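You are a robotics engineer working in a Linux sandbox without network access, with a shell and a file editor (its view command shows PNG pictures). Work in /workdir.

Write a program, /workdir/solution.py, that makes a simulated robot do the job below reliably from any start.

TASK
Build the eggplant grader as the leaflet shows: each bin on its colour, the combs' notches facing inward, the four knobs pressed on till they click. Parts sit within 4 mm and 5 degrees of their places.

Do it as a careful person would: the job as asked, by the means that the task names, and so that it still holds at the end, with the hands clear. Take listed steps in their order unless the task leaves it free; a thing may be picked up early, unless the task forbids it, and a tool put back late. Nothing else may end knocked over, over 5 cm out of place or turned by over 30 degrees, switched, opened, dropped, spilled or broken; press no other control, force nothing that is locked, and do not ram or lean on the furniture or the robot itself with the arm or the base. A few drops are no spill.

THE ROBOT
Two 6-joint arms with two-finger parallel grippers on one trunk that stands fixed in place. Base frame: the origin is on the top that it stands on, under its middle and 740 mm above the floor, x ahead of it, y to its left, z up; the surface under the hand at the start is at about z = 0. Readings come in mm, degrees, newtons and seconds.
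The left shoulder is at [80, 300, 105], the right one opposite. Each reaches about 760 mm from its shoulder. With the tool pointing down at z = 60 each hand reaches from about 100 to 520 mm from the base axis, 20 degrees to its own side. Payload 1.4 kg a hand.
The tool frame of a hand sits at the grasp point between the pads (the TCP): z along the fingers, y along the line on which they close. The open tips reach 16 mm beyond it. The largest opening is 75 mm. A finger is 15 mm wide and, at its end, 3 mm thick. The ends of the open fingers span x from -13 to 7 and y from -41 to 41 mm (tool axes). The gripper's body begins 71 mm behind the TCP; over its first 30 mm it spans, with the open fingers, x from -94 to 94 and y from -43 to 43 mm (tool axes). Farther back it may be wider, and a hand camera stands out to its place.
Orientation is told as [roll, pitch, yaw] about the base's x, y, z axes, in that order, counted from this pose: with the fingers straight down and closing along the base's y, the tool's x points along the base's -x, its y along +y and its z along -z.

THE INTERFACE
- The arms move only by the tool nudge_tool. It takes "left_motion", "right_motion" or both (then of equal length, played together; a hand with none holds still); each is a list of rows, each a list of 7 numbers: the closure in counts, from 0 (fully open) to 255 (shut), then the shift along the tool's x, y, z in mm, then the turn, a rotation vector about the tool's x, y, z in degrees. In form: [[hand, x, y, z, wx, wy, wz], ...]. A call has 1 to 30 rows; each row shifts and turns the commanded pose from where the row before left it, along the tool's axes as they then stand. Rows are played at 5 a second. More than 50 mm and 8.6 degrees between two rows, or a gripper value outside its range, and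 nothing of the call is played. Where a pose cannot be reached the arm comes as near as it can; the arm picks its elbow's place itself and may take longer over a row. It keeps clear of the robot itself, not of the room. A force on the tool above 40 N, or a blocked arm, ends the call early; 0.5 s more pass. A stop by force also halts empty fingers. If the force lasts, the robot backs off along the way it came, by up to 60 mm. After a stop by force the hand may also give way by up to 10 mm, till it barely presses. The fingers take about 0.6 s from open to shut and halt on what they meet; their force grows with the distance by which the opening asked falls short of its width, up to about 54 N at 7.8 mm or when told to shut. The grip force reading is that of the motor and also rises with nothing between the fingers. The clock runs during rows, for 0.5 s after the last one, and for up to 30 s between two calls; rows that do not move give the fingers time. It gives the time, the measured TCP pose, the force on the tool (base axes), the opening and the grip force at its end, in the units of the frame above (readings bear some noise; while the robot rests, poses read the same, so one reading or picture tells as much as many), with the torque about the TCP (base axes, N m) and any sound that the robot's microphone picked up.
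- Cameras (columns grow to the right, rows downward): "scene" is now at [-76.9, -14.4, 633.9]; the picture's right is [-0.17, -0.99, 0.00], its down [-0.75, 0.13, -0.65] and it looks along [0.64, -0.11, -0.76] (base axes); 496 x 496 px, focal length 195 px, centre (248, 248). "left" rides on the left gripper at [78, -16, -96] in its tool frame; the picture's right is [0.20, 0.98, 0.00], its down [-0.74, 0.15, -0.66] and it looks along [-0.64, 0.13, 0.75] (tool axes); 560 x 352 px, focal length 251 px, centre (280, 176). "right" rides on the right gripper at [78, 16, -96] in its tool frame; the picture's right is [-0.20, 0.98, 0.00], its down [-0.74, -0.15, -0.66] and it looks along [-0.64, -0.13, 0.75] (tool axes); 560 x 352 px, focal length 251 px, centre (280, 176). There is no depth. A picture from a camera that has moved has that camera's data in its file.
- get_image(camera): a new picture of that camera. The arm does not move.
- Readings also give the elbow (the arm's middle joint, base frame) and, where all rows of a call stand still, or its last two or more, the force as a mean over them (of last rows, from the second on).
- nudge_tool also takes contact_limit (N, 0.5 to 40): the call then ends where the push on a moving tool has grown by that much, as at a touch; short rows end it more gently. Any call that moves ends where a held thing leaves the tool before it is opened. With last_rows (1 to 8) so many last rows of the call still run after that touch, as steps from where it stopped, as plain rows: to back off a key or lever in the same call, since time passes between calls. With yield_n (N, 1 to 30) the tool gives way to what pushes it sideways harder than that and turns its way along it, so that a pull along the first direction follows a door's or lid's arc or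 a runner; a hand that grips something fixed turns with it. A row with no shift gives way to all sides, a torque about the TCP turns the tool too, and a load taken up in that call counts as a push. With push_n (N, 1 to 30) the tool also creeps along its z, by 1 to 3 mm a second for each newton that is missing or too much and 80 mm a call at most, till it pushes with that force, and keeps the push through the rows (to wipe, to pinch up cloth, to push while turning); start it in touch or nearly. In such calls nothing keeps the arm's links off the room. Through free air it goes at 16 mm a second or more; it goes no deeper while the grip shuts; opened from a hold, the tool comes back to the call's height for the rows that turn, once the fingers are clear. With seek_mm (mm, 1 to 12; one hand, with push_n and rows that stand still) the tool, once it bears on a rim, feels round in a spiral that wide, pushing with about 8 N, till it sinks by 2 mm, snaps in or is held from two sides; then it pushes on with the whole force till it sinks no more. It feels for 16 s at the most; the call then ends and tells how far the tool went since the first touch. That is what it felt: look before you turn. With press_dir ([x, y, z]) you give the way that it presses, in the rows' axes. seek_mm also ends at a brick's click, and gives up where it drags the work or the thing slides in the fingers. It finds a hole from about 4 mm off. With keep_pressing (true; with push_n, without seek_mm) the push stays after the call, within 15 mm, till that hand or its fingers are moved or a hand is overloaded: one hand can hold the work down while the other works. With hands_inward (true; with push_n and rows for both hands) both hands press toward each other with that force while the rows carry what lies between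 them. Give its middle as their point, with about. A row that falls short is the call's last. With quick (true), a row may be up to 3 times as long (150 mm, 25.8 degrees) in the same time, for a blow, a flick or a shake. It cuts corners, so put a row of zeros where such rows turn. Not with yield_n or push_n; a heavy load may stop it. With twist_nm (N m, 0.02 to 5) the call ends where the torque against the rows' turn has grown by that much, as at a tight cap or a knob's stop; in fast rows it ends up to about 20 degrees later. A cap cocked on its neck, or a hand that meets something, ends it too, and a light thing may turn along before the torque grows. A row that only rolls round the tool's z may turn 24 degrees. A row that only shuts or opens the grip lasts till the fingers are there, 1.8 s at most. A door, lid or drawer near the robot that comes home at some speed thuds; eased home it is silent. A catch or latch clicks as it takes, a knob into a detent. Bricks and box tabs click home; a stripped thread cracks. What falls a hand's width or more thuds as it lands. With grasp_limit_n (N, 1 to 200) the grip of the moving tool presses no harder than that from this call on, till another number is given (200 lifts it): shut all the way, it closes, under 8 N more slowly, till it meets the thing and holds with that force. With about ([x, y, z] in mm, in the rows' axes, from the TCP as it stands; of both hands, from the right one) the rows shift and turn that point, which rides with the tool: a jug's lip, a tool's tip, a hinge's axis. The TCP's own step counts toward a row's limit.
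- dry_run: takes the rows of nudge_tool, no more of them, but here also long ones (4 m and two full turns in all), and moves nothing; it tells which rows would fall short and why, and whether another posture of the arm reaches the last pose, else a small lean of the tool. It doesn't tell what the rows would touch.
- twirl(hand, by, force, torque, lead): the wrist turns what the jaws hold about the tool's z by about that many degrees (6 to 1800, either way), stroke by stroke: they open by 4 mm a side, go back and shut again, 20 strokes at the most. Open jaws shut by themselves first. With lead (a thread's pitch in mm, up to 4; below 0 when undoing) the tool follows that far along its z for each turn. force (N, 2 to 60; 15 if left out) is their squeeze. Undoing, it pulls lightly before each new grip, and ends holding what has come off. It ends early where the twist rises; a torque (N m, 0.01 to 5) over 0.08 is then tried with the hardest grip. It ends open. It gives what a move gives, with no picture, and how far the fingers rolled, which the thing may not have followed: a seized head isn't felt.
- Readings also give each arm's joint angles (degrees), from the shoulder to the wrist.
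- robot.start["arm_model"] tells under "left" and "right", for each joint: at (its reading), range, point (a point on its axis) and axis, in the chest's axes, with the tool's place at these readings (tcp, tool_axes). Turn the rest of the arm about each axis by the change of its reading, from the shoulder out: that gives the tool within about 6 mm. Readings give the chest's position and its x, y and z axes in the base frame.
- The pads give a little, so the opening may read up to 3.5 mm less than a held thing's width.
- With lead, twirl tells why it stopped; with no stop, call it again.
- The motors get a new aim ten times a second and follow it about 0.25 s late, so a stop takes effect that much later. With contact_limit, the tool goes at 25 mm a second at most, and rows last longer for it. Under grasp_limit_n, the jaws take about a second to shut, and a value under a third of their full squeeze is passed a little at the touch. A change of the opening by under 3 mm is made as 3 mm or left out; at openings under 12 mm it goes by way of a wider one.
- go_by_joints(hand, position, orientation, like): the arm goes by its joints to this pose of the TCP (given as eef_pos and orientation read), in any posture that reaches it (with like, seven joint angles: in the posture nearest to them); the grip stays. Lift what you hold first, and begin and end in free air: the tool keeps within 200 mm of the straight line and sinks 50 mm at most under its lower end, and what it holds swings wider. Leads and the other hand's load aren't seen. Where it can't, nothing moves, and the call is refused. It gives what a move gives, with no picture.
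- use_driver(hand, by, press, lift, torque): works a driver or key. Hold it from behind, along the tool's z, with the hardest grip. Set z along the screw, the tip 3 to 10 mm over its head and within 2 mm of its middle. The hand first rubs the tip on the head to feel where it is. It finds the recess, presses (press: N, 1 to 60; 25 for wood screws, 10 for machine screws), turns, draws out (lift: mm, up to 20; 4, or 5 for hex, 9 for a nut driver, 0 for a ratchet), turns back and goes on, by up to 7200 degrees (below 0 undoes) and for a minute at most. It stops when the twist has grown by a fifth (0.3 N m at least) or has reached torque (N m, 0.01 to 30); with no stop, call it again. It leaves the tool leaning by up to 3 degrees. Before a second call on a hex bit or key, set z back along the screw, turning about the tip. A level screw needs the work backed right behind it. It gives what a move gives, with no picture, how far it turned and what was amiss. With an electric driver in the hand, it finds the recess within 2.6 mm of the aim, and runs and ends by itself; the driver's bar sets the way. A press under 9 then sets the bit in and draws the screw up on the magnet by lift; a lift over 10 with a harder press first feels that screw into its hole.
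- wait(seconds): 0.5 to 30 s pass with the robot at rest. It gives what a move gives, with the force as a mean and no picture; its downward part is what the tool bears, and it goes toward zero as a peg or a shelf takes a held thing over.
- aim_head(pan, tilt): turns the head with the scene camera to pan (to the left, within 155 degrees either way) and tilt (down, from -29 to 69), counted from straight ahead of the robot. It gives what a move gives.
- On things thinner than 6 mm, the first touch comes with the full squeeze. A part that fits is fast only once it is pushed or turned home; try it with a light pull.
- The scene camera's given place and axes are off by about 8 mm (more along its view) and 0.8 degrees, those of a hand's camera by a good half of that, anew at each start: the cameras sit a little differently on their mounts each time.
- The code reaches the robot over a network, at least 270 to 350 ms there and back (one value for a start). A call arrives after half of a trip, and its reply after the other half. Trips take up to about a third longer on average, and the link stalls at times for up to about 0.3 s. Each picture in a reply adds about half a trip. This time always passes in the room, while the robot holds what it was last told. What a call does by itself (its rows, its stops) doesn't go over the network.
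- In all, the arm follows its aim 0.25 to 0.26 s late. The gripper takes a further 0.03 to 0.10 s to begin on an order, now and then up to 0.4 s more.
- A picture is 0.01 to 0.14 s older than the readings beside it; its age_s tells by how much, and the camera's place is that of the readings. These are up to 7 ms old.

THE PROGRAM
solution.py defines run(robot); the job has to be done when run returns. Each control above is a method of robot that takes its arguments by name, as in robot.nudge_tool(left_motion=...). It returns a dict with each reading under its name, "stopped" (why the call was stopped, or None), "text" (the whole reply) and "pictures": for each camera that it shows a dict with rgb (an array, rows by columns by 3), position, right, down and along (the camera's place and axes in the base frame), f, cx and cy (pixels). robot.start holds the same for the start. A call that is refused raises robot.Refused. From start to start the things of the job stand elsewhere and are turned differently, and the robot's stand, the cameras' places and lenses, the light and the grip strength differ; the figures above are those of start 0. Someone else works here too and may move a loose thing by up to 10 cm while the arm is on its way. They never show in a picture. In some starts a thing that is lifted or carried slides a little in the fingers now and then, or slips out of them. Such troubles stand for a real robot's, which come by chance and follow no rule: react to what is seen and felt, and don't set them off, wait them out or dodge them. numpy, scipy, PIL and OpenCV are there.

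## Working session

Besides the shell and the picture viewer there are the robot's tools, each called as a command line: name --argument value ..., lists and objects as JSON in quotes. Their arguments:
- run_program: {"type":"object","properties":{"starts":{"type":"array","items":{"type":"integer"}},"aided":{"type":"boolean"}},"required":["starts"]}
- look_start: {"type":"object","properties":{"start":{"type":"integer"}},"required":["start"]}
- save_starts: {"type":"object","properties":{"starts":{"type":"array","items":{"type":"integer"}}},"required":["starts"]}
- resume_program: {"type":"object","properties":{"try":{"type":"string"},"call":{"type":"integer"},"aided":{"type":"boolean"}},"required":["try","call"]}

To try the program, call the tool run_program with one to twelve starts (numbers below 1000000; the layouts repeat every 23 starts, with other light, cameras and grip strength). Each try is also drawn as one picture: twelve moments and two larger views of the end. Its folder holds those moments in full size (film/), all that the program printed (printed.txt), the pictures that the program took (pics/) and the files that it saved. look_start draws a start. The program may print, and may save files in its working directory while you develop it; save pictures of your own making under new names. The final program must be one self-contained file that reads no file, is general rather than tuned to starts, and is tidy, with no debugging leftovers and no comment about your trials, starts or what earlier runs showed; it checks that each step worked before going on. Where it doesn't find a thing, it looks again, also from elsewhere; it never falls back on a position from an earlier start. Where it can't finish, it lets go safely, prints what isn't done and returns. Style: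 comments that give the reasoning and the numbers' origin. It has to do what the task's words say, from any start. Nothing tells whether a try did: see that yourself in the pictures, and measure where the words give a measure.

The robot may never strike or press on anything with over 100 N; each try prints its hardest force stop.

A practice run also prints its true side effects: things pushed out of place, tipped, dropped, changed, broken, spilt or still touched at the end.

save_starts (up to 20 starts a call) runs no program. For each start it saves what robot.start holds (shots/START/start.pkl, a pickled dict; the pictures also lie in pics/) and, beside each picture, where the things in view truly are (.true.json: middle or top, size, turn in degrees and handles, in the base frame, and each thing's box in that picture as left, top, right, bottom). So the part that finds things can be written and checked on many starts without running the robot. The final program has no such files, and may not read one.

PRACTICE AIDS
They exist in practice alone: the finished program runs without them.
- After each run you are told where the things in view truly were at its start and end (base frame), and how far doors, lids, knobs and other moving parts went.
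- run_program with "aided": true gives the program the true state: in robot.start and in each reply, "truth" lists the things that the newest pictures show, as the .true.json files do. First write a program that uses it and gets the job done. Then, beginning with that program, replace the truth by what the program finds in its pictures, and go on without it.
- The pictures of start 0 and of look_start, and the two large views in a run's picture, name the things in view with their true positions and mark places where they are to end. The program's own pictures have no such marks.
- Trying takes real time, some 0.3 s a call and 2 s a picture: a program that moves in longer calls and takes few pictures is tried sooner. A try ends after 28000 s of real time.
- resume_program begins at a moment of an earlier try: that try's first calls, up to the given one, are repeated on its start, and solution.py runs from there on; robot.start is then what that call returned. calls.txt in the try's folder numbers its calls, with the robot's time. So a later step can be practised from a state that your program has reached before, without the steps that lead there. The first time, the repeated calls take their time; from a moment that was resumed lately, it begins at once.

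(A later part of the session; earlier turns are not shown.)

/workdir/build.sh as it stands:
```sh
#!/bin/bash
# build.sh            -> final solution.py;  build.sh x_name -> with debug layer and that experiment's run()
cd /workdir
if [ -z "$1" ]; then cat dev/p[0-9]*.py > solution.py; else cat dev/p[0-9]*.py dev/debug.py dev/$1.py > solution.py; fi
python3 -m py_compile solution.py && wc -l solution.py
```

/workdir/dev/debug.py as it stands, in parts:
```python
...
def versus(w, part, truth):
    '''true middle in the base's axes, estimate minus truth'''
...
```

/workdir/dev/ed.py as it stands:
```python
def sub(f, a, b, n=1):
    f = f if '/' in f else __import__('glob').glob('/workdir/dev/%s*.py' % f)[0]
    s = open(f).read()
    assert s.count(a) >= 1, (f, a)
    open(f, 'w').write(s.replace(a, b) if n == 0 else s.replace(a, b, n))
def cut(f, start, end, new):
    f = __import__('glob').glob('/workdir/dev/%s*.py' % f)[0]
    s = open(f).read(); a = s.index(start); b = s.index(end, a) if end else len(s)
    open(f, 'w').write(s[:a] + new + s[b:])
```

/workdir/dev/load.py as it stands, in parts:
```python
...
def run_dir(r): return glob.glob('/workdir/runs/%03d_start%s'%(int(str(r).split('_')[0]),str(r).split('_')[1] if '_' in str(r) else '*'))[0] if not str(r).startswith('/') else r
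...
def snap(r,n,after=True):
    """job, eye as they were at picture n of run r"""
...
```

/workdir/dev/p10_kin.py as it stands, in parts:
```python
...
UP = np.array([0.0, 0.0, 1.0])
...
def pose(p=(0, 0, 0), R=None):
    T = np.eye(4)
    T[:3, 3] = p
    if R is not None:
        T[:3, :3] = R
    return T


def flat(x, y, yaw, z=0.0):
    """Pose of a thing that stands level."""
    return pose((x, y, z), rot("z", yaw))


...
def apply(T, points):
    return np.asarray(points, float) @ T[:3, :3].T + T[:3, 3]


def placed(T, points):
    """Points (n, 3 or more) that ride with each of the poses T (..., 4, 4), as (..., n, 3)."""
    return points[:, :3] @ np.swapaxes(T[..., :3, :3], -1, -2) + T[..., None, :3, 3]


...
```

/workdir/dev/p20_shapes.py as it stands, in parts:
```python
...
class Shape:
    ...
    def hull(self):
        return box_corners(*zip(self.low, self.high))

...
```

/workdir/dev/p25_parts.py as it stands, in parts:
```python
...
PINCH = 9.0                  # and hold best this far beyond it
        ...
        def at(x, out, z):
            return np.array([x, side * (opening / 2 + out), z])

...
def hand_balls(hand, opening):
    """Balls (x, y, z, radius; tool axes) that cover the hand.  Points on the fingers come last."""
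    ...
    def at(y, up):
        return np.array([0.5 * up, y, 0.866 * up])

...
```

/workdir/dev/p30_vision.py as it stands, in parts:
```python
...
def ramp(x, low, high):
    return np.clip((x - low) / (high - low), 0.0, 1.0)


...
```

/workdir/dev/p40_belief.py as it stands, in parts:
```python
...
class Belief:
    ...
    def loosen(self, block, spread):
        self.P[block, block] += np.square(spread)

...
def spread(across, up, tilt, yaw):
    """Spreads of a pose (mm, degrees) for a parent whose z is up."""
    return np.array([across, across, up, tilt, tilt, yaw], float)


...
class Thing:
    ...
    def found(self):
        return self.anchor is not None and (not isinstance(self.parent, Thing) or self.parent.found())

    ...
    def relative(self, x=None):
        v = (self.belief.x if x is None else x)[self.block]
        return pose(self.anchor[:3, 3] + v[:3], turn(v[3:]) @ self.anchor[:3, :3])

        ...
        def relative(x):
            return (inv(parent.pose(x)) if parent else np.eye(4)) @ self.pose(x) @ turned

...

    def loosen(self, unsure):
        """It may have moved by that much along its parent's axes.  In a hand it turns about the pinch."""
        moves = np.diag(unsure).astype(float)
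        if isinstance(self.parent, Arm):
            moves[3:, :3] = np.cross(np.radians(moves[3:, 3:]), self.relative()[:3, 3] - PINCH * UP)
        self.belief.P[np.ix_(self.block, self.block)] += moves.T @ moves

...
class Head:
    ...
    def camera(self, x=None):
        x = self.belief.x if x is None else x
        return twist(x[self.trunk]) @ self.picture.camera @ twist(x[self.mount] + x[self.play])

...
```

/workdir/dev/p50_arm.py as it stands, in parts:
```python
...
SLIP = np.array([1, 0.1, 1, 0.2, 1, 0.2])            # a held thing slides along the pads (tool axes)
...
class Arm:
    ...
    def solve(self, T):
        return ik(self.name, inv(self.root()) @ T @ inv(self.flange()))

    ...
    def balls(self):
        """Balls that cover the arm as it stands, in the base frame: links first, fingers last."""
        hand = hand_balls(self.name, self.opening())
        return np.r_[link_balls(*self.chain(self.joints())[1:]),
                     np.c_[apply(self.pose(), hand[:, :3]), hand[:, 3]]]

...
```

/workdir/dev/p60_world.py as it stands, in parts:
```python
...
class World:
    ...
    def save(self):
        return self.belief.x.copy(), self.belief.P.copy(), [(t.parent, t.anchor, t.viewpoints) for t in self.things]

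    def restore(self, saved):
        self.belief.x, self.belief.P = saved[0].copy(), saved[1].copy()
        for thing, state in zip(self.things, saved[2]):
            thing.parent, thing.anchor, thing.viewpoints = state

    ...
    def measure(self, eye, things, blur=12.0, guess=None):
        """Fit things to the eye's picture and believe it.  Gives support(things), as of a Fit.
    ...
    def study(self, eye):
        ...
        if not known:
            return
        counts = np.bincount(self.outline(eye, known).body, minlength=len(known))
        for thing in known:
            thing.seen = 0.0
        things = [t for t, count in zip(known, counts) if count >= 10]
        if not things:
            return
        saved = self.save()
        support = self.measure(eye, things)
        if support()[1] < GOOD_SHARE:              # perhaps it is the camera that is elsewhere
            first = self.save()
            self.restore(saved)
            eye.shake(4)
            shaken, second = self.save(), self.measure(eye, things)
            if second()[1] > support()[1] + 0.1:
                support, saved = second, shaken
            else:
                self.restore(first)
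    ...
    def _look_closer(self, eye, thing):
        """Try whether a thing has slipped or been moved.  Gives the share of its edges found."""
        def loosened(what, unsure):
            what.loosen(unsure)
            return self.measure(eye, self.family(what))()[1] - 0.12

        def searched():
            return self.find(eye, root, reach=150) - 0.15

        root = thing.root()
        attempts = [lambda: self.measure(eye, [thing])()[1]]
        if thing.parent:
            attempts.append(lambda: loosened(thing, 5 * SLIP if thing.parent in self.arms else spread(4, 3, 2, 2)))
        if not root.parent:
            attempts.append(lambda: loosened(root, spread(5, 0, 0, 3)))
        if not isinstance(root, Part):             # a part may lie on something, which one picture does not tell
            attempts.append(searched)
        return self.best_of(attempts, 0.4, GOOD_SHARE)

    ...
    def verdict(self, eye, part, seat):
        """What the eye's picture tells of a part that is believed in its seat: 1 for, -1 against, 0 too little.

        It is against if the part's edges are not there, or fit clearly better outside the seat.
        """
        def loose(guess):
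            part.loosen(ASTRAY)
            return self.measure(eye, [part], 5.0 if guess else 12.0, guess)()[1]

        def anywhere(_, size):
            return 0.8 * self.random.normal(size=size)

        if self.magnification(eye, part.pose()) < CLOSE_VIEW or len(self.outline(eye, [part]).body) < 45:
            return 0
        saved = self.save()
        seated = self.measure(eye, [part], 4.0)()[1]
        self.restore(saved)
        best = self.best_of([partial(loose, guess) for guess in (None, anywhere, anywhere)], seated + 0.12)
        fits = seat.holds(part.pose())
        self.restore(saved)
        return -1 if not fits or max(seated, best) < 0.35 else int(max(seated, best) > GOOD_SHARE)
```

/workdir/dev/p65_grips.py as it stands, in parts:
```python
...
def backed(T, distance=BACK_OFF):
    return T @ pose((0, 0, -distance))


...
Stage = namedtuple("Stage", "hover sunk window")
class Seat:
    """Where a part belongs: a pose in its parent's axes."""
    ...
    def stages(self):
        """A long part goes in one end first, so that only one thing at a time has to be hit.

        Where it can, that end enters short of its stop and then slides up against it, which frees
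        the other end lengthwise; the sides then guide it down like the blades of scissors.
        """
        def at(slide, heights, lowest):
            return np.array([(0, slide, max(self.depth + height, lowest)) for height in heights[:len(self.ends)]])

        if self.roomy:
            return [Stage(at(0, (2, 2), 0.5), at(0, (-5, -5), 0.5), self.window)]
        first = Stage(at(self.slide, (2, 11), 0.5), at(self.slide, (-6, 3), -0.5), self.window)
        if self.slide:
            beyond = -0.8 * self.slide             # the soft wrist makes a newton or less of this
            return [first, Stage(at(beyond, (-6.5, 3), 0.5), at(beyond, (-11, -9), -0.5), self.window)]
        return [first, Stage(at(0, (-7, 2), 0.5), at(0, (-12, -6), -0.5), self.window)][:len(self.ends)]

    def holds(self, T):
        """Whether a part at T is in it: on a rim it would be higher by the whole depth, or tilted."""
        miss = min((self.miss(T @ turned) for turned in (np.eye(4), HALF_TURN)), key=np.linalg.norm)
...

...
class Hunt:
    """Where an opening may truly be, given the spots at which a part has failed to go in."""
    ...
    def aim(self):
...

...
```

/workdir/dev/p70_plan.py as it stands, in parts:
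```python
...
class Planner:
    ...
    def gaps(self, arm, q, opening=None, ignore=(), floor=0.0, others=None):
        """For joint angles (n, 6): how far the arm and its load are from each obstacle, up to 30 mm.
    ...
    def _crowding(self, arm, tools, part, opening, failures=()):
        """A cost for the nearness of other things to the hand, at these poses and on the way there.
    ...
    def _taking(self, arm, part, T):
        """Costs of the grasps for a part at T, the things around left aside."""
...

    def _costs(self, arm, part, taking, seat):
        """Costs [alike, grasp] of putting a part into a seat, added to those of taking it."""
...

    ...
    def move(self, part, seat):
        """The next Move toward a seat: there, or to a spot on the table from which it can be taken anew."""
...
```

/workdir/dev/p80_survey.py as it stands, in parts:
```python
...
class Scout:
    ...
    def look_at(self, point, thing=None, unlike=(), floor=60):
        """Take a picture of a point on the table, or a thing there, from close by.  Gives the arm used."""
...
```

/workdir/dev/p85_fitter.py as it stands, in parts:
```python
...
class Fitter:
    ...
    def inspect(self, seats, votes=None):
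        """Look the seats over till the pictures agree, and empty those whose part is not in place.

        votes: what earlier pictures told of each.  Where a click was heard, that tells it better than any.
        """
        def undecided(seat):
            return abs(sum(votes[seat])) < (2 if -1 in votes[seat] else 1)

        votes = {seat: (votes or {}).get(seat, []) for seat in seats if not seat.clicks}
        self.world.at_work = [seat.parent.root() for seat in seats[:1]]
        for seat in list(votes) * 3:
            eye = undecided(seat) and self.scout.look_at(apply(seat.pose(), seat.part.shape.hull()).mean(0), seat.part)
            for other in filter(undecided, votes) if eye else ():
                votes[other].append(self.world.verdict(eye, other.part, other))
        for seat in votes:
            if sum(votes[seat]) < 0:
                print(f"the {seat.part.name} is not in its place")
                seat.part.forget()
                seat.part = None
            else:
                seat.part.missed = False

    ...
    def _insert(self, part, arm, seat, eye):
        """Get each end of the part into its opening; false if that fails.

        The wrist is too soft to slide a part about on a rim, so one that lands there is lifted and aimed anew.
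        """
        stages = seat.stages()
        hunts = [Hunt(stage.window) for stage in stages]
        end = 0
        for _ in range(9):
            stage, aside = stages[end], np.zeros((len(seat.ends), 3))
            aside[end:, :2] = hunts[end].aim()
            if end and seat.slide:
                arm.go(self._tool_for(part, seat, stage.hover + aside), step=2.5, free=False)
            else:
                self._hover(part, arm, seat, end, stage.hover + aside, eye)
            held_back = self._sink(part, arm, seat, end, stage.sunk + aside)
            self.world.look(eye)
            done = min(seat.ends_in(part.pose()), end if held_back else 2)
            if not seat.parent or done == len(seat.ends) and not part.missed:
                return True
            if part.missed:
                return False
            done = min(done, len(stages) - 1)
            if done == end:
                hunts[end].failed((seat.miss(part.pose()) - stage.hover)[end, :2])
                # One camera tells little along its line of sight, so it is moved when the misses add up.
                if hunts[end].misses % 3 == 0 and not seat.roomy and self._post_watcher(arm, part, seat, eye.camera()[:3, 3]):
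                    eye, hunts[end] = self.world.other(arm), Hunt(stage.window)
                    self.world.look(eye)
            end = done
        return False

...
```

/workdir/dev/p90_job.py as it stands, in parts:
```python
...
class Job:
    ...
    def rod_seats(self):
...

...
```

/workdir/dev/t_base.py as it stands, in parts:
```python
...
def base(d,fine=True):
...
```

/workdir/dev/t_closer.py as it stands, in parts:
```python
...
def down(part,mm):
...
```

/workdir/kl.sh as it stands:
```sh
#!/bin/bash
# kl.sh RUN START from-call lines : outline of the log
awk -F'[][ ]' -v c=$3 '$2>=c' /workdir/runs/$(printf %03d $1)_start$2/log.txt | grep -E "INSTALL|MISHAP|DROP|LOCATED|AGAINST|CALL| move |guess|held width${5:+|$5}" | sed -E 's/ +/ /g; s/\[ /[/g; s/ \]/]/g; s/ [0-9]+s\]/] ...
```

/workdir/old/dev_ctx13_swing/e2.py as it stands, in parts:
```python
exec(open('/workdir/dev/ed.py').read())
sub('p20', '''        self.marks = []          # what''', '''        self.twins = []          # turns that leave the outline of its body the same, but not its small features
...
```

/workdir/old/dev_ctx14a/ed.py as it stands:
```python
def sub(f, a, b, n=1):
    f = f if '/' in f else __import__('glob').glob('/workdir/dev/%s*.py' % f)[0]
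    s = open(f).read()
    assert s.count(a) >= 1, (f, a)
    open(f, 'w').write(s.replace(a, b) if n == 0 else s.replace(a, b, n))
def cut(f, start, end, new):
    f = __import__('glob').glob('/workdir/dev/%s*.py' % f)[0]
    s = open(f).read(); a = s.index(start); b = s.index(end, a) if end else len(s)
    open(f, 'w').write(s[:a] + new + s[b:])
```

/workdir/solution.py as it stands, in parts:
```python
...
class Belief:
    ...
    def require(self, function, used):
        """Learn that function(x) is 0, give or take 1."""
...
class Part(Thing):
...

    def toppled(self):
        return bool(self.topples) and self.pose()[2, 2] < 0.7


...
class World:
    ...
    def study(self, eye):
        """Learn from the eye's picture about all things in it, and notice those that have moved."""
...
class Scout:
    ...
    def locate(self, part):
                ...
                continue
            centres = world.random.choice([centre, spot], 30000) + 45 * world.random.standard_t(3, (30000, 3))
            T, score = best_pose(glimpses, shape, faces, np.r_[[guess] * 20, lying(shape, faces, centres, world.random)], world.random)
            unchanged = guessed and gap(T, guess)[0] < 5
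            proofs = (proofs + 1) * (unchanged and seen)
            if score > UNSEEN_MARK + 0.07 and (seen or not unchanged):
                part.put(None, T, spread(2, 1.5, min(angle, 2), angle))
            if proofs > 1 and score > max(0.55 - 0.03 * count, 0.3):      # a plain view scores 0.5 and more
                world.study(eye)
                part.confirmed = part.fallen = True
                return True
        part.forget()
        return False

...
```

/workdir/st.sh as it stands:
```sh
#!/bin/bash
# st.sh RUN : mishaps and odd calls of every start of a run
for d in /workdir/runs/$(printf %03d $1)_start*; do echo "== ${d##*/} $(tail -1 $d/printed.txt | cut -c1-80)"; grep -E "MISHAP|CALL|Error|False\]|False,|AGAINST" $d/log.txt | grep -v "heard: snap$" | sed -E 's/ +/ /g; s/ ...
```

```bash
cd /workdir && cat dev/p70_plan.py
```

```text
# ---------------------------------------------------------------------------
# Planning: keeping clear, routes, views and grasps
# ---------------------------------------------------------------------------

FREE_AREA = ((-330, 665), (-580, 480))     # clear of the walls; so is the table around things that lie beyond
WALL_GAP = 38.0                            # mm: the table ends some 28 short of a wall, and things stand 10 within
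TRAVEL_GAP = 15.0                          # mm: more than a moving arm strays from its path
REST = np.array([0.0, -33.0, 104.0, 63.0, 90.0, 0.0])      # the hand drawn in, 260 mm up
JOINT_WEIGHT = np.array([7.0, 7.0, 6.0, 3.5, 3.5, 2.0])    # about the mm that a degree moves the hand

Move = namedtuple("Move", "cost arm grasp alike seat")


class Planner:
    def __init__(self, world):
        self.world, self.random = world, world.random
        self.area = np.array(FREE_AREA, float).T

    def clearance(self, arm, q, *args, **options):
        return self.gaps(arm, q, *args, **options).min(1)

    def gaps(self, arm, q, opening=None, ignore=(), floor=0.0, others=None):
        """For joint angles (n, 6): how far the arm and its load are from each obstacle, up to 30 mm.

        others: the balls of the other arm, if not as it stands.
        """
        world, q = self.world, np.reshape(q, (-1, 6))
        if len(q) > 200:
            return np.concatenate([self.gaps(arm, part, opening, ignore, floor, others)
                                   for part in np.array_split(q, len(q) // 200 + 1)])
        hand = hand_balls(arm.name, opening or arm.opening())
        if arm.held and arm.held not in ignore:
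            load = apply(arm.held.relative(), arm.held.grips.outline)
            hand = np.r_[hand, np.c_[load, np.zeros(len(load))]]
        T, points, axes = arm.chain(q)
        links, in_hand = link_balls(points, axes), placed(T, hand)
        centres = np.concatenate([links[:, 2:, :3], in_hand], 1)
        radii = np.r_[link_balls(*chain(arm.name, REST)[1:])[2:, 3] + 8, hand[:, 3] + 4 * (hand[:, 3] > 0)]
        bodies = [(t.shape, t.pose()) for t in world.known() if t.parent is not arm and t not in ignore]
        hulls = [apply(T, shape.hull()) for shape, T in bodies]
        for t in world.known():
            if t.confirmed and not t.parent and t.name != "leaflet":
                corners = apply(t.pose(), t.shape.hull())[:, :2]
                more = 10 if t.fallen else WALL_GAP                        # what has fallen may overhang the edge
                self.area = [np.minimum(self.area[0], corners.min(0) - more), np.maximum(self.area[1], corners.max(0) + more)]
        inside = np.minimum(centres[..., :2] - self.area[0], self.area[1] - centres[..., :2]).min(-1)
        drawn_in = np.linalg.norm(centres[..., :2] - ARM_AXIS[arm.name][:2], axis=2) < 260
        inside[drawn_in & (centres[..., 2] > 220)] = 99.0                  # where the arm swings at rest
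        above = centres[..., 2] - floor * (np.arange(len(radii)) > 2)      # the upper arm cannot rise
        gaps = [(above - radii).min(1), (inside - radii).min(1)]
        for (shape, T), hull in zip(bodies, hulls):
            low, high = hull.min(0), hull.max(0)
            near = np.nonzero(centres[..., 2] - radii < high[2] + 30)
            some, reach = centres[near], radii[near[1]] + 30
            rows = ((some[:, :2] > low[:2] - reach[:, None]) & (some[:, :2] < high[:2] + reach[:, None])).all(1)
            gaps.append(np.full(len(q), 30.0))
            np.minimum.at(gaps[-1], near[0][rows], shape.distance(apply(inv(T), some[rows]), reach[rows]) - reach[rows] + 30)
        own = np.linalg.norm(in_hand[:, ::3, None] - links[:, None, :6, :3], axis=3) - hand[::3, 3, None] - links[:, None, :6, 3]
        body = np.minimum(own.min((1, 2), initial=99) - 5, (world.stand.distance(centres, radii + 55) - radii).min(1))
        # The robot keeps clear of itself by a coarser model, which begins to refuse poses some 20 mm out.
        body = np.maximum(body - 20, np.minimum(body, 2 + body / 10))
        others = world.other(arm).balls() if others is None else others
        others = others[(others[:, 3] > 0) | (np.arange(len(others)) % 4 == 0)]
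        rows = (radii > 0) | (np.arange(len(radii)) % 4 == 0)
        apart = cdist(centres[:, rows].reshape(-1, 3), others[:, :3]) - others[:, 3]
        apart = apart.min(1).reshape(len(q), rows.sum()) - radii[rows]
        return np.minimum(np.stack(gaps + [body, apart.min(1) - 10], 1), 30.0)

    # --- routes

    def route(self, arm, goal, floor):
        """Corners of a path in joint space that keeps clear, or None.  It may begin and end in a tight spot."""
        start = arm.joints()
        ends = fk(arm.name, [start, goal])[:, :3, 3]
        tight = np.minimum(self.gaps(arm, [start, goal], floor=floor) - 2, TRAVEL_GAP / 2)
        if self.clearance(arm, goal, floor=-10) < 0:
            return None

        def free(q):
            far = cdist(fk(arm.name, q)[:, :3, 3], ends)
            return self.gaps(arm, q, floor=floor) >= np.minimum(TRAVEL_GAP, (tight + 0.2 * far[..., None]).min(1))

        def passable(a, b):
            q = np.linspace(a, b, int(sweep(arm.name, a, b) / 9) + 3)
            return free(q[2::5]).all() and free(q).all()

        if passable(start, goal):
            return [goal]
        for count, width in ((60, 1.0), (250, 2.0)):
            nodes = start + self.random.uniform(-0.4, 1.4, (count, 1)).clip(0, 1) * (goal - start)
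            nodes[:, 1:4] += self.random.uniform(0, 0.9, (count, 1)) * (REST - nodes)[:, 1:4]
            nodes += width * self.random.normal(size=(count, 6)) * [4, 4, 4, 6, 6, 8]
            nodes = nodes[joint_room(nodes) > 2]
            nodes = np.r_[[start, goal], nodes[self.clearance(arm, nodes, floor=floor) > TRAVEL_GAP + 5]]
            lengths = cdist(nodes * JOINT_WEIGHT, nodes * JOINT_WEIGHT) + 60
            lengths[0, 1] = lengths[1, 0] = np.inf
            checked = set()
            for _ in range(count):                 # only the edges of the shortest path so far are checked
                before, path = dijkstra(lengths, indices=0, return_predecessors=True)[1], [1]
                while before[path[0]] >= 0:
                    path.insert(0, before[path[0]])
                if len(path) == 1:
                    break
                for a, b in zip(path, path[1:]):
                    if (a, b) not in checked and not passable(nodes[a], nodes[b]):
                        lengths[a, b] = lengths[b, a] = np.inf
                        break
                    checked.add((a, b))
                else:
                    return list(nodes[path[1:]])
        return None

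    def way_out(self, arm, T, least):
        """The tool pose straight above T, by least or more, from which the arm can best travel."""
        heights = least + np.arange(0, 90, 10.0)
        q = arm.solve(np.array([raised(T, height) for height in heights]))
        count = max(int(np.cumprod(joint_room(q) > 1).sum()), 1)
        room = self.clearance(arm, np.nan_to_num(q[:count]))
        return raised(T, heights[np.argmax(np.minimum(room, TRAVEL_GAP + 3) - 0.02 * heights[:count])])

    # --- views

    def _clear_ones(self, arm, q, **options):
        q = q[(joint_room(q) > 4) & (np.abs(q[:, 0]) < 100)]
        return q[self.clearance(arm, q, **options) >= TRAVEL_GAP + 5] if len(q) else q

    def views(self, arm, target, distances, unlike=(), **options):
        """Joint angles, in the clear, at which the target lies in the picture's free half, beyond the fingers.

        unlike: places of cameras from which these have to be well apart, as seen from the target.
        """
        count, picture = 5000, arm.picture
        pixels = self.random.uniform([picture.centre[0] - 110, 50], [picture.centre[0] + 110, 130], (count, 2))
        cameras = np.tile(np.eye(4), (count, 1, 1))
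        cameras[:, :3, :3] = Rotation.from_quat(self.random.normal(size=(count, 4))).as_matrix()
        sight = np.einsum("nij,nj->ni", cameras[:, :3, :3], unit(picture.rays(pixels)))
        cameras[:, :3, 3] = target - sight * self.random.uniform(*distances, (count, 1))
        new = (sight @ unit(target - np.reshape(unlike, (-1, 3))).T < np.cos(np.radians(32))).all(1)
        return self._clear_ones(arm, arm.solve(cameras[new & (sight[:, 2] < -0.1)] @ inv(arm.lens())), **options)

    def blur(self, eye, thing, ends):
        """For each (point, other thing): how unsure a picture leaves the point's place on the other (3 x 3)."""
        world = self.world
        outline = world.outline(eye, [thing] + list({other for _, other in ends if other}))
        known = np.diag(spread(4, 4, 3, 3) ** -2)
        well_inside = eye.picture.inside(outline.pixels, 25)      # the view will not be just as planned

        def unsure(what, frame):
            rows = (outline.body == world.numbers([what])[0]) & well_inside
            return np.linalg.inv(outline.information(rows, frame) + known)[:3, :3]

        frames = [inv(eye.camera()) @ pose(apply(thing.pose(), point)) for point, _ in ends]
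        return np.array([unsure(thing, frame) + (unsure(other, frame) if other else 0)
                         for frame, (_, other) in zip(frames, ends)])

    def best_views(self, arm, targets, distances, thing, ends, besides=None, unlike=(), **options):
        """Views of these targets; first those that add most to what the camera besides shows of the ends."""
        given = np.linalg.inv(self.blur(besides, thing, ends)) if besides else 0

        def rated(q):
            with arm.imagined_at(q):
                unsure = np.linalg.inv(np.linalg.inv(self.blur(arm, thing, ends)) + given)
            way = np.linalg.norm((q - arm.joints()) * JOINT_WEIGHT)
            return np.einsum("nii,i->", unsure, [1, 1, 0.4]) * (1 + way / 1500), tuple(q)

        views = np.concatenate([self.views(arm, target, distances, unlike, **options) for target in targets])
        best = sorted(map(rated, self.random.permutation(views)[:50 if besides else 30]))
        for width in (5.0, 3.0) if besides and best else ():
            near = np.repeat([q for _, q in best[:3]], 20, axis=0) + self.random.normal(0, width, (20 * len(best[:3]), 6))
            best = sorted(best + list(map(rated, self.random.permutation(self._clear_ones(arm, near, **options))[:18])))
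        return [np.array(q) for _, q in best]

    # --- grasps

    def _strain(self, arm, tools, lift):
        """A cost for working at these tool poses, by the nearness of joint stops; infinite if out of reach.

        The fingers have to point downward, and one that lies under the part is a last resort.
        """
        room = np.min([joint_room(arm.solve(T)) for T in (tools, backed(tools), raised(tools, lift))], 0)
        costs = 2 * ramp(room, 18, 3) ** 2 + 12 * (np.abs(tools[:, 2, 1]) > 0.75)
        return np.where((room > 3) & (tools[:, 2, 2] < -0.48), costs, np.inf)

    def _crowding(self, arm, tools, part, opening, failures=()):
        """A cost for the nearness of other things to the hand, at these poses and on the way there.

        Each time that no Move was found, the fingers may crowd the neighbours more.
        """
        least = max(2.0 - 2 * failures.count(None), -4.0)
        q = arm.solve(np.array([backed(tools, back) for back in (0, 20, BACK_OFF)]))
        with self.world.other(arm).imagined_at(REST):
            others = self.world.other(arm).balls()[:3]
        room = self.clearance(arm, q, opening, [part], floor=-8, others=others).reshape(3, -1).min(0)
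        balls = hand_balls(arm.name, opening)
        lowest = (placed(tools, balls)[..., 2] - 1.2 * balls[:, 3]).min(1)
        return np.where((room > least) & (lowest > 0.5), 2 * ramp(room, 9, 2) + 3 * np.maximum(2 - room, 0), np.inf)

    def _taking(self, arm, part, T):
        """Costs of the grasps for a part at T, the things around left aside."""
        return part.grips.costs + self._strain(arm, T @ part.grips.poses, 35)

    def _costs(self, arm, part, taking, seat):
        """Costs [alike, grasp] of putting a part into a seat, added to those of taking it."""
        there = seat.pose() @ part.grips.alike[:, None] @ part.grips.poses
        # A rod that was taken from one side and is put down from the other has its fingers askew.
        costs = taking + (there[..., 2, 1] / 0.6) ** 2
        costs[np.isfinite(costs)] += self._strain(arm, there[np.isfinite(costs)], seat.lift)
        return costs

    def ease(self, part, T, seat):
        return min(self._costs(arm, part, self._taking(arm, part, T), seat).min() for arm in self.world.arms)

    def direct(self, part, T, seat, failures=()):
        """The cheapest Move that takes a part from T to a seat in one grasp, or None.  It avoids grasps that have failed."""
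        grips, moves = part.grips, []
        for arm in self.world.arms:
            costs = self._costs(arm, part, self._taking(arm, part, T), seat)
            for grasp in (failed.grasp for failed in failures if failed and failed.arm is arm):
                costs += 3 * np.exp(-np.linalg.norm(grips.poses[:, :3, :3] - grasp[:3, :3], axis=(1, 2)) ** 2 / 0.2)
            usable = np.argsort(costs.min(0))[:min(np.isfinite(costs.min(0)).sum(), 250)]
            if not len(usable):
                continue
            costs = costs[:, usable] + self._crowding(arm, T @ grips.poses[usable], part, grips.wide, failures)
            best = np.argsort(costs, axis=None)[:min(np.isfinite(costs).sum(), 250)]
            if not len(best):
                continue
            alike, grasp = np.unravel_index(best, costs.shape)
            there = seat.pose() @ grips.alike[alike] @ grips.poses[usable[grasp]]
            total = costs[alike, grasp] + self._crowding(arm, there, part, grips.loose)
            k = total.argmin()
            if np.isfinite(total[k]):
                moves.append(Move(total[k], arm, grips.poses[usable[grasp[k]]], grips.alike[alike[k]], seat))
        return min(moves, key=lambda move: move.cost, default=None)

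    def free_spots(self, part, count):
        """Seats for a part on the table, with room around."""
        world, height = self.world, -part.shape.low[2]
        spots = np.array([flat(*v, height) for v in self.random.uniform([110, -480, 0], [540, 380, 360], (count, 3))])
        points = placed(spots, part.grips.outline)
        room = np.min([shape.distance(apply(inv(T), points), 40).min(1) for shape, T in
                       [(t.shape, t.pose()) for t in world.known() if t is not part] + [(world.stand, np.eye(4))]], 0)
        room = np.minimum(room, (np.array(FREE_AREA)[:, 1] - 30 - points[..., :2]).min((1, 2)))
        return [Seat([part], None, T, 0.0, [((0, 0, 0), None)], (12.0, 12.0))
                for T in spots[(room > 25) & (points[..., 0].min(1) > 40)]]

    def put_down_spot(self, arm):
        """The nearest good Seat on the table for what the arm holds, or None.  It need not be upright there."""
        part, spots, costs = arm.held, [], []
        grasp, balls = inv(part.relative()), hand_balls(arm.name, part.grips.loose)
        for spot in self.free_spots(part, 1500):
            tilt = self.random.choice([0, 25, 60, 90, 120]) if part.topples else 0
            drop = max(1.5 - placed(spot.tilted(tilt, 0).T @ grasp, balls)[:, 2].min(), 0)      # the hand may reach below it
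            spots.append(spot.tilted(tilt, drop))
            costs.append(tilt / 45 + drop / 3)
        tools = np.reshape([spot.T for spot in spots], (-1, 4, 4)) @ grasp
        costs = costs + self._strain(arm, tools, 35) + np.linalg.norm(tools[:, :3, 3] - arm.pose()[:3, 3], axis=1) / 200
        return next((spots[k] for k in np.argsort(costs)[:60] if np.isfinite(costs[k])
                     and np.isfinite(self._crowding(arm, tools[[k]], part, part.grips.loose))), None)

    def tip(self, part):
        """A Move that rolls a toppled part past its point of balance (45 degrees) and lets it fall on its foot,
        or else one that lays it on its side where that can be done.  The hand leans by 75 degrees at the most."""
        T, options, takings = part.pose(), [], {}
        for arm in self.world.arms:
            costs = takings[arm] = self._taking(arm, part, T)
            tools = T @ part.grips.poses[np.isfinite(costs)]
            if len(tools):
                costs[np.isfinite(costs)] += self._crowding(arm, tools, part, part.grips.wide, part.failures)
        for spot in self.free_spots(part, 8000 // len(part.grips.alike)):
            tilt, drop = self.random.uniform([10, 1], [36, 10])
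            tipped, laid = spot.tilted(tilt, drop), spot.tilted(90 + (T[2, 2] < -0.7) * tilt, drop / 2)
            for seat, later in ((tipped, 0), (laid, 6 + self.ease(part, spot.tilted(90, 0).T, tipped))):
                now = min(self._costs(arm, part, taking, seat).min() for arm, taking in takings.items())
                options.append((now + later + tilt / 15 + drop / 3, seat))
        options.sort(key=lambda pair: pair[0])
        moves = (self.direct(part, T, seat, part.failures) for cost, seat in options[:200] if np.isfinite(cost))
        return next(filter(None, moves), None)

    def move(self, part, seat):
        """The next Move toward a seat: there, or to a spot on the table from which it can be taken anew."""
        if part.toppled():
            return self.tip(part)
        T = part.pose()
        best = self.direct(part, T, seat, part.failures)
        if best and best.cost < 6:
            return best

        def promise(spot):
            return self.ease(part, T, spot) + self.ease(part, spot.pose(), seat)

        spots = self.free_spots(part, 3000 if len(part.grips.alike) < 3 else 100)
        for hope, k in sorted((promise(spot), k) for k, spot in enumerate(spots))[:12]:
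            if best and hope + 4 > best.cost:
                break
            first, second = self.direct(part, T, spots[k], part.failures), self.direct(part, spots[k].pose(), seat)
            if first and second and (not best or first.cost + second.cost + 4 < best.cost):
                best = first._replace(cost=first.cost + second.cost + 4)
        return best
```

```bash
cd /workdir && cat > dev/t_rodtab.py <<'EOF'
exec(open('/workdir/dev/load.py').read())
for n in (128,132,173,177):
    j,eye=snap('36_112',n);w=j.world;pl=j.planner
    part=[r for r in j.rods if r.found() and r.pose()[0,3]<200][0];T=part.pose()
    print(n,T[:3,3],'x-axis',T[:3,0],'z-axis',T[:3,2])
    for arm in w.arms:
        c=pl._taking(arm,part,T);ok=np.isfinite(c)
        if not ok.any(): print(arm.name,'none');continue
        tools=T@part.grips.poses[ok];balls=hand_balls(arm.name,part.grips.wide)
        low=(placed(tools,balls)[...,2]-1.2*balls[:,3]).min(1)
        cr=pl._crowding(arm,tools,part,part.grips.wide)
        rank=np.argsort(np.argsort(c[ok]))
        print(' ',arm.name,ok.sum(),'above table',(low>.5).sum(),'max low %.1f'%low.max(),'free',np.isfinite(cr).sum(),'ranks',np.sort(rank[np.isfinite(cr)])[:4],[int(np.isfinite(pl._costs(arm,part,c+0,s)[:,np.nonzero(ok)[0][np.isfinite(cr)]]).any(0).sum()) for s in j.rod_seats()])
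EOF
OMP_NUM_THREADS=1 python3 dev/t_rodtab.py
```

```text
128 [154.41 -67.27   4.86] x-axis [-0.94 -0.34 -0.  ] z-axis [-0. -0.  1.]
  left 986 above table 69 max low 2.9 free 69 ranks [300 311 340 341] [69, 69, 67, 59]
  right 1367 above table 121 max low 2.9 free 111 ranks [406 410 411 462] [110, 111, 111, 111]
132 [154.39 -67.01   5.21] x-axis [-0.94 -0.34  0.  ] z-axis [-0.    0.01  1.  ]
  left 994 above table 77 max low 3.4 free 74 ranks [305 314 340 345] [74, 74, 72, 64]
  right 1357 above table 135 max low 3.5 free 125 ranks [405 407 408 460] [124, 125, 125, 125]
173 [150.36 -67.83   4.55] x-axis [-0.94 -0.33  0.  ] z-axis [0. 0. 1.]
  left 995 above table 46 max low 2.5 free 46 ranks [314 341 384 435] [46, 46, 44, 38]
  right 1366 above table 79 max low 2.5 free 72 ranks [407 462 463 569] [72, 72, 72, 72]
177 [152.31 -66.08   6.13] x-axis [-0.95 -0.32  0.  ] z-axis [ 0. -0.  1.]
  left 989 above table 95 max low 4.3 free 92 ranks [303 312 313 329] [92, 92, 90, 82]
  right 1358 above table 169 max low 4.3 free 151 ranks [406 407 408 424] [150, 151, 151, 151]
```

```bash
cd /workdir && cat > /tmp/e1.py <<'EOF'
exec(open('/workdir/dev/ed.py').read())
# 1: grasps that would strike the table are dropped before the cut
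sub('p70','''        balls = hand_balls(arm.name, opening)
        lowest = (placed(tools, balls)[..., 2] - 1.2 * balls[:, 3]).min(1)
        return np.where((room > least) & (lowest > 0.5), 2 * ramp(room, 9, 2) + 3 * np.maximum(2 - room, 0), np.inf)
''','''        return np.where((room > least) & above_table(arm, tools, opening),
                        2 * ramp(room, 9, 2) + 3 * np.maximum(2 - room, 0), np.inf)
''')
sub('p70','''class Planner:
''','''def above_table(arm, tools, opening):
    """At which of these tool poses the hand stays off the table.  Its corners stand out of its balls by a fifth."""
    balls = hand_balls(arm.name, opening)
    return (placed(tools, balls)[..., 2] - 1.2 * balls[:, 3]).min(1) > 0.5


class Planner:
''')
sub('p70','''            costs = self._costs(arm, part, self._taking(arm, part, T), seat)
            for grasp in''','''            taking = np.where(above_table(arm, T @ grips.poses, grips.wide), self._taking(arm, part, T), np.inf)
            costs = self._costs(arm, part, taking, seat)
            for grasp in''')
# 2: a held part slides downward
sub('p40','''    def loosen(self, unsure):
        """It may have moved by that much along its parent's axes.  In a hand it turns about the pinch."""
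        moves = np.diag(unsure).astype(float)
        if isinstance(self.parent, Arm):
            moves[3:, :3] = np.cross(np.radians(moves[3:, 3:]), self.relative()[:3, 3] - PINCH * UP)
''','''    def loosen(self, unsure, down=0.0):
        """It may have moved by that much along its parent's axes.

        In a hand it turns about the pinch, and its weight may also have drawn it so far down.
        """
        moves = np.diag(unsure).astype(float)
        if isinstance(self.parent, Arm):
            moves[3:, :3] = np.cross(np.radians(moves[3:, 3:]), self.relative()[:3, 3] - PINCH * UP)
            moves = np.r_[moves, [np.r_[down * self.parent.pose()[2, :3], 0, 0, 0]]]
''')
sub('p60','''        def loosened(what, unsure):
            what.loosen(unsure)
''','''        def loosened(what, *unsure):
            what.loosen(*unsure)
''')
sub('p60','''        if thing.parent:
            attempts.append(lambda: loosened(thing, 5 * SLIP if thing.parent in self.arms else spread(4, 3, 2, 2)))
''','''        if thing.parent in self.arms:
            attempts.append(lambda: loosened(thing, SLIP * [1.5, 5, 1.5, 5, 5, 5], 6.0))
        elif thing.parent:
            attempts.append(lambda: loosened(thing, spread(4, 3, 2, 2)))
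''')
# 3: verdicts
sub('p60','''        It is against if the part's edges are not there, or fit clearly better outside the seat.
''','''        It is against if the part's edges are not there, or fit clearly better outside the seat.
        Those at a bin's foot are left out: they lie in deep shade, and any raised pose fits them better.
''')
sub('p60','''        saved = self.save()
        seated = self.measure(eye, [part], 4.0)()[1]
''','''        saved, shape = self.save(), part.shape
        part.shape = copy(shape)
        part.shape.rims = [rim for rim in shape.rims if rim[0][2] > 0]
        seated = self.measure(eye, [part], 4.0)()[1]
''')
sub('p60','''        fits = seat.holds(part.pose())
        self.restore(saved)
''','''        fits, part.shape = seat.holds(part.pose()), shape
        self.restore(saved)
''')
sub('p85','''        for seat in list(votes) * 3:
            eye = undecided(seat) and self.scout.look_at(apply(seat.pose(), seat.part.shape.hull()).mean(0), seat.part)
            for other in filter(undecided, votes) if eye else ():
                votes[other].append(self.world.verdict(eye, other.part, other))
''','''        doubters = {seat: [] for seat in votes}    # pictures from the same side err alike
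        for seat in list(votes) * 3:
            middle = apply(seat.pose(), seat.part.shape.hull()).mean(0)
            eye = undecided(seat) and self.scout.look_at(middle, seat.part, doubters[seat][-1:])
            for other in filter(undecided, votes) if eye else ():
                votes[other].append(self.world.verdict(eye, other.part, other))
                doubters[other] += [eye.camera()[:3, 3]] * (votes[other][-1] < 0)
''')
# 4: lengthwise misses
sub('p85','''        The wrist is too soft to slide a part about on a rim, so one that lands there is lifted and aimed anew.
        """
        stages = seat.stages()
        hunts = [Hunt(stage.window) for stage in stages]
        end = 0
        for _ in range(9):
            stage, aside = stages[end], np.zeros((len(seat.ends), 3))
            aside[end:, :2] = hunts[end].aim()
''','''        The wrist is too soft to slide a part about on a rim, so one that lands there is lifted and aimed anew.
        If it slides up to a stop, there is only one way to err lengthwise: the first end is too near
        that stop, or else the second is kept out because the first has not come up to it.
        """
        stages = seat.stages()
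        hunts = [Hunt(stage.window) for stage in stages]
        end = steps = 0
        for _ in range(9):
            stage, aside = stages[end], np.zeros((len(seat.ends), 3))
            aside[end:, :2] = hunts[end].aim()
            aside[:, 1] += 0.55 * seat.slide * steps
''')
sub('p85','''            if done == end:
                hunts[end]''','''            if done == end:
                steps = np.clip(steps + (-1 if end else 1), -3, 3)
                hunts[end]''')
sub('p65','''        first = Stage(at(self.slide, (2, 11), 0.5), at(self.slide, (-6, 3), -0.5), self.window)
        if self.slide:
            beyond = -0.8 * self.slide             # the soft wrist makes a newton or less of this
            return [first, Stage(at(beyond, (-6.5, 3), 0.5), at(beyond, (-11, -9), -0.5), self.window)]
''','''        window = self.window + [0, 10 * self.slide]
        first = Stage(at(self.slide, (2, 11), 0.5), at(self.slide, (-6, 3), -0.5), window)
        if self.slide:
            beyond = -0.8 * self.slide             # the soft wrist makes a newton or less of this
            return [first, Stage(at(beyond, (-6.5, 3), 0.5), at(beyond, (-11, -9), -0.5), window)]
''')
EOF
python3 /tmp/e1.py && sed -n 1,25p dev/p10_kin.py | grep import; cat dev/t_sim.py | head -60
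```

```text
import re
from collections import namedtuple
from contextlib import contextmanager, suppress
from copy import copy
from functools import lru_cache, partial
from itertools import cycle
import numpy as np
import cv2
from scipy.linalg import block_diag
from scipy.ndimage import gaussian_filter1d
from scipy.optimize import linear_sum_assignment
from scipy.sparse.csgraph import dijkstra
from scipy.spatial import ConvexHull
from scipy.spatial.distance import cdist
from scipy.spatial.transform import Rotation
# python3 dev/t_sim.py x_name start : run that experiment on the offline stand-in, in /tmp/sim/START
import glob,pickle,json,sys,os,shutil
for f in sorted(glob.glob('/workdir/dev/p[0-9]*.py')): exec(compile(open(f).read(),f,'exec'))
import time
class Fake:
    def __init__(s,n): s.start=pickle.load(open(f'/workdir/shots/{n}/start.pkl','rb'))
exec('def truth'+open('/workdir/dev/load.py').read().split('def truth')[1])
exec(compile(open('/workdir/dev/sim.py').read(),'sim.py','exec'))
n=int(sys.argv[2]);d=f'/tmp/sim/{n}';shutil.rmtree(d,ignore_errors=True);os.makedirs(d);os.chdir(d)
sim=Sim(n)
for f in ('debug',sys.argv[1]): exec(compile(open(f'/workdir/dev/{f}.py').read(),f,'exec'))
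_b=begin
def begin(*a):
    j=_b(*a)
    for t in j.world.things:
        if hasattr(t,'grips'): t.grips.weight=0.0
    return j
run(sim)
for t in sim.w.things[2:]:
    T=inv(sim.j.base.pose())@t.pose()
    if hasattr(t,'grips') and np.abs(T[:2,3]).max()<160: print(t.name,T[:3,3],'%.1f'%yaw_of(T),end='; ')
```

```bash
cd /workdir && export OMP_NUM_THREADS=1; (python3 dev/t_sim.py x_all 4 2>&1 | tail -3 | cut -c1-700; grep -c MISHAP /tmp/sim/4/log.txt) & 
(python3 dev/replay.py 36_102 85 91 -v | cut -c1-90; python3 dev/replay.py 36_106 136 140 -v| cut -c1-90;  python3 dev/replay.py 31_83 69 77 -v| cut -c1-90); wait; ./kl.sh 36 107 40 14
```

```text
86 l rod [-0.04 -2.03  0.44] ends z [169.91 142.86] 
87 r rod [-0.93 -1.06 -0.23] ends z [170.25 141.18] 
88 l rod [ 0.33 -0.95  0.45] ends z [140.29 110.51] 
89 r rod [-0.82 -0.46  0.05] ends z [140.39 109.63] 
90 r rod [-1.27 -0.89 -0.64] ends z [135.05 101.59] 
91 r rod [-0.82 -1.34 -0.39] ends z [129.01  94.13] 
  rod   n  6 mean [-0.59 -1.12 -0.05] rms [0.81 1.22 0.41] max [1.27 2.03 0.64]
137 l keeper bar [-3.87  0.16 -3.6 ] ends z [11.61 18.79] 
138 l keeper bar [-2.41  1.34 -3.06] ends z [158.09 158.6 ] 
139 r keeper bar [-1.34 -0.03 -0.89] ends z [161.64 159.42] 
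140 l keeper bar [-1.26  0.41 -1.31] ends z [147.57 156.67] 
  bar   n  4 mean [-2.22  0.47 -2.21] rms [2.46 0.71 2.49] max [3.87 1.34 3.6 ]
70 r white comb [ 0.28 -4.18 12.27] ends z [63.2 66.8] 
71 l white comb [-2.06 -3.71  3.18] ends z [54.25 57.71] 
72 r white comb [-1.01 -2.84  3.74] ends z [36.94 48.07] 
73 l white comb [-1.6  -3.74  3.56] ends z [37.48 47.16] 
74 l white comb [-2.81 -3.94  2.58] ends z [32.83 41.92] 
75 l white comb [-2.8  -4.69  3.33] ends z [34.42 43.81] 
76 l white comb [-3.28 -4.41  3.42] ends z [34.55 43.86] 
77 l white comb [-2.71 -4.04  1.66] ends z [30.97 35.83] 
  comb  n  8 mean [-2.   -3.94  4.22] rms [2.28 3.98 5.24] max [ 3.28  4.69 12.27]
DONE [] calls 612 pics 210 clicks 4 170s
yellow bin [-91.    0.2  12.7] -0.1; orange bin [-30.9   0.1  12.7] -0.1; red bin [30.9 -0.2 12.1] 180.0; blue bin [91.3  0.1 12. ] -0.1; green comb [-139.3   -0.6   11.6] 0.1; white comb [138.8  -0.7  12.5] 179.8; rod [  0.1 -20.9  97.7] 88.5; rod [-0.2 59.3 98.8] 95.8; rod [  0.7 -62.   98. ] 83.1; rod [-0.2 20.7 99. ] 92.6; keeper bar [-139.4   -0.8  117. ] 0.0; keeper bar [138.8  -0.5  92.5] 179.8; knob [-139.2  -95.5  131.9] 29.2; knob [-139.4   94.1  130.6] 64.1; knob [140.2  93.8 106.4] -60.7; knob [138.6 -94.2 107.6] -20.6; 
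0
[68 p24] INSTALL knob [632.7 -396.6 -0.1] -> [225. -63.2 -0.]
[68 p24] move None
[68 p24] MISHAP no way to take the knob to its place
[73 p26] guess 0.59 [63 56] [634.5 -397.3 7.5] yaw -29 up [0. 0. 10.]
[75 p27] guess 0.57 [62 57 54] [634.3 -397.7 7.9] yaw -9 up [0. 0. 10.]
[77 p28] guess 0.48 [63 54 54 23] [633.9 -397.6 8.9] yaw -9 up [0. 0. 10.]
[77 p28] LOCATED knob TRUE [306.6 213.1 9.] z[0.0, 19.0] tilt 0
[77 p28] INSTALL knob [633.9 -394.8 -0.9] -> [225. -63.2 -0.]
[77 p28] move None
[77 p28] MISHAP no way to take the knob to its place
[82 p30] guess 0.55 [54 59] [634.4 -396.3 6.3] yaw -16 up [-0. -0. 10.]
[84 p31] guess 0.57 [52 60 66] [634.3 -395.7 6.3] yaw -52 up [-0. -0. 10.]
[87 p32] guess 0.57 [52 60 66 58] [634.3 -395.8 6.3] yaw -47 up [-0. -0. 10.]
[87 p32] LOCATED knob TRUE [306.6 213.1 9.] z[0.0, 19.0] tilt 0
```

```bash
cd /workdir && export OMP_NUM_THREADS=1; cat > /tmp/t.py <<'EOF'
exec(open('/workdir/dev/load.py').read())
for r,n in (('31_83',69),('31_83',70),('36_106',136),('36_106',137)):
    for k in range(1,6): j,eye=snap(r,k);versus(j.world,j.bins[0],pickle.load(open(run_dir(r)+'/snap/%03d.pkl'%k,'rb'))['truth'])
    j,eye=snap(r,n,False);w=j.world;a=[a for a in w.arms if a.held]
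    if not a: print(r,n,'nothing held');continue
    a=a[0];R=j.base.pose()[:3,:3].T@a.pose()[:3,:3]
    print(r,n,'tool z in base axes',R[:,2],versus(w,a.held,pickle.load(open(run_dir(r)+'/snap/%03d.pkl'%n,'rb'))['truth']))
EOF
python3 /tmp/t.py; ./kl.sh 36 107 87 8;  cat > /tmp/t2.py <<'EOF'
exec(open('/workdir/dev/load.py').read())
j,eye=snap('36_107',24);w=j.world;pl=j.planner
part=[k for k in j.knobs if k.pose()[0,3]>600][0];T=part.pose();print(T[:3,3],pl.area)
seat=Seat([part],None,flat(225,-63,0),0.0,[((0,0,0),None)],(12.,12.))
for arm in w.arms:
    c=pl._taking(arm,part,T);ok=np.isfinite(c)
    if not ok.any(): print(arm.name,'none');continue
    tools=T@part.grips.poses[ok]
    q=arm.solve(np.array([backed(tools,b) for b in (0,20,45)]))
    g=pl.gaps(arm,q,part.grips.wide,[part],floor=-8).reshape(3,len(tools),-1).min(0)
    print(ok.sum(),above_table(arm,tools,36).sum(),g.min(1).max(),g[g.min(1).argmax()].round(0))
print(pl.move(part,seat))
EOF
python3 /tmp/t2.py | cut -c1-200 | head
```

```text
31_83 69 tool z in base axes [-0.    0.5  -0.86] TRUE [-205.  -21.   83.] z[31.0, 136.0] tilt 1 | est-true [ 0.28  1.11 16.74] z 47.8 151.7
31_83 70 tool z in base axes [ 0.01  0.57 -0.82] TRUE [138.   1. 105.] z[48.0, 161.0] tilt 3 | est-true [ 1.2  -2.63 13.15] z 65.9 170.4
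36_106 136 nothing held
36_106 137 tool z in base axes [ 0.01  0.38 -0.92] TRUE [-437.  -17.   25.] z[17.0, 32.0] tilt 0 | est-true [-1.98 -0.41 11.48] z 29.4 43.6
[87 p32] guess 0.57 [52 60 66 58] [634.3 -395.8 6.3] yaw -47 up [-0. -0. 10.]
[87 p32] LOCATED knob TRUE [306.6 213.1 9.] z[0.0, 19.0] tilt 0
[87 p32] INSTALL knob [634.6 -396.3 -2.8] -> [225. -63.2 -0.]
[87 p32] move None
[87 p32] MISHAP no way to take the knob to its place
[97 p36] guess 0.41 [74 14] [617.7 -398.1 13.] yaw -12 up [0.1 -0. 10.]
[99 p37] guess 0.36 [3 45 69] [628.6 -396.9 12.8] yaw 4 up [-0.1 -0. 10.]
[102 p38] guess 0.41 [2 42 63 62] [631.1 -395.1 9.2] yaw -28 up [-0.1 -0. 10.]
[ 632.67 -396.57   -0.05] [[-330. -580.]
 [ 665.  480.]]
left none
63 12 -0.7530318095754183 [ 9. 30. -1. 30. 30. 30. 30. 30. 30. 30. 30. 30. 30. 30. 30. 30. 30. 30. 30.  5. 30. 30. 30.]
None
```

```bash
cd /workdir && export OMP_NUM_THREADS=1; cat > /tmp/e2.py <<'EOF'
exec(open('/workdir/dev/ed.py').read())
sub('p40','''    def toppled(self):
''','''    def rests_on_table(self):
        """Learn that its middle is as low as it can be, unless it is clearly higher than that."""
        least = (self.shape.high - self.shape.low).min() / 2
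        if self.middle()[2] < least + 1:
            self.belief.require(lambda x: (apply(self.pose(x), self.shape.middle())[2:] - least) / 0.3, self.block)

    def toppled(self):
''')
sub('p80','''                world.study(eye)
                part.confirmed = part.fallen = True
''','''                world.study(eye)
                part.rests_on_table()
                part.confirmed = part.fallen = True
''')
EOF
python3 /tmp/e2.py; cat > /tmp/t3.py <<'EOF'
exec(open('/workdir/dev/load.py').read())
for n in (28,32):
    j,eye=snap('36_107',n);w=j.world;pl=j.planner
    part=[k for k in j.knobs if k.pose()[0,3]>600][0];print(part.pose()[:3,3]);part.rests_on_table();print(part.pose()[:3,3])
    seat=Seat([part],None,flat(225,-63,0),0.0,[((0,0,0),None)],(12.,12.))
    for f in range(3):
        part.failures=[None]*f;m=pl.move(part,seat);print(f,m and m.cost)
j,eye=snap('36_112',128);part=[r for r in j.rods if r.found() and r.pose()[0,3]<200][0]
for s in j.rod_seats(): m=j.planner.move(part,s);print(m and (m.cost,m.arm.name))
EOF
python3 /tmp/t3.py; cat dev/x_all.py; ./build.sh x_all; python3 -c "import ast;ast.parse(open('solution.py').read())"; rm -rf runs/029_start*/snap runs/027_start*/snap; df -h . | tail -1
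```

```text
[ 633.85 -394.82   -0.87]
[ 633.69 -394.9    -0.14]
0 None
1 None
2 None
[ 634.57 -396.32   -2.8 ]
[ 634.4  -396.14   -0.2 ]
0 None
1 None
2 None
(np.float64(3.625574939996831), 'right')
(np.float64(3.6333777555618787), 'right')
(np.float64(3.706325765547828), 'right')
(np.float64(3.7602765528216073), 'right')
RESUME = None
def run(robot):
    job = begin(robot, RESUME)
    log('T0', time.time())
    try:
        if not RESUME:
            job.prepare()
            checkpoint(job.world)
        else:
            fill = job.fill
            def fill_rest(seats):
                for seat in seats:
                    for part in seat.parts:
                        if not seat.part and part not in DBG.setdefault('taken', []) and part.parent is seat.parent and seat.holds(part.pose()):
                            seat.part = part; DBG['taken'].append(part)
                fill(seats)
            job.fill = fill_rest
        job.build()
        job.leave()
        print('DONE', job.left_over(), end=' ')
    except Exception:
        print(traceback.format_exc()[-300:]); log(traceback.format_exc())
    save_events()
    print('calls', DBG['calls'], 'pics', DBG['n'], 'clicks', job.world.clicks, '%.0fs' % (time.time() - DBG['t0']))
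3226 solution.py
/dev/vda        252G   33G   49G  41% /
```

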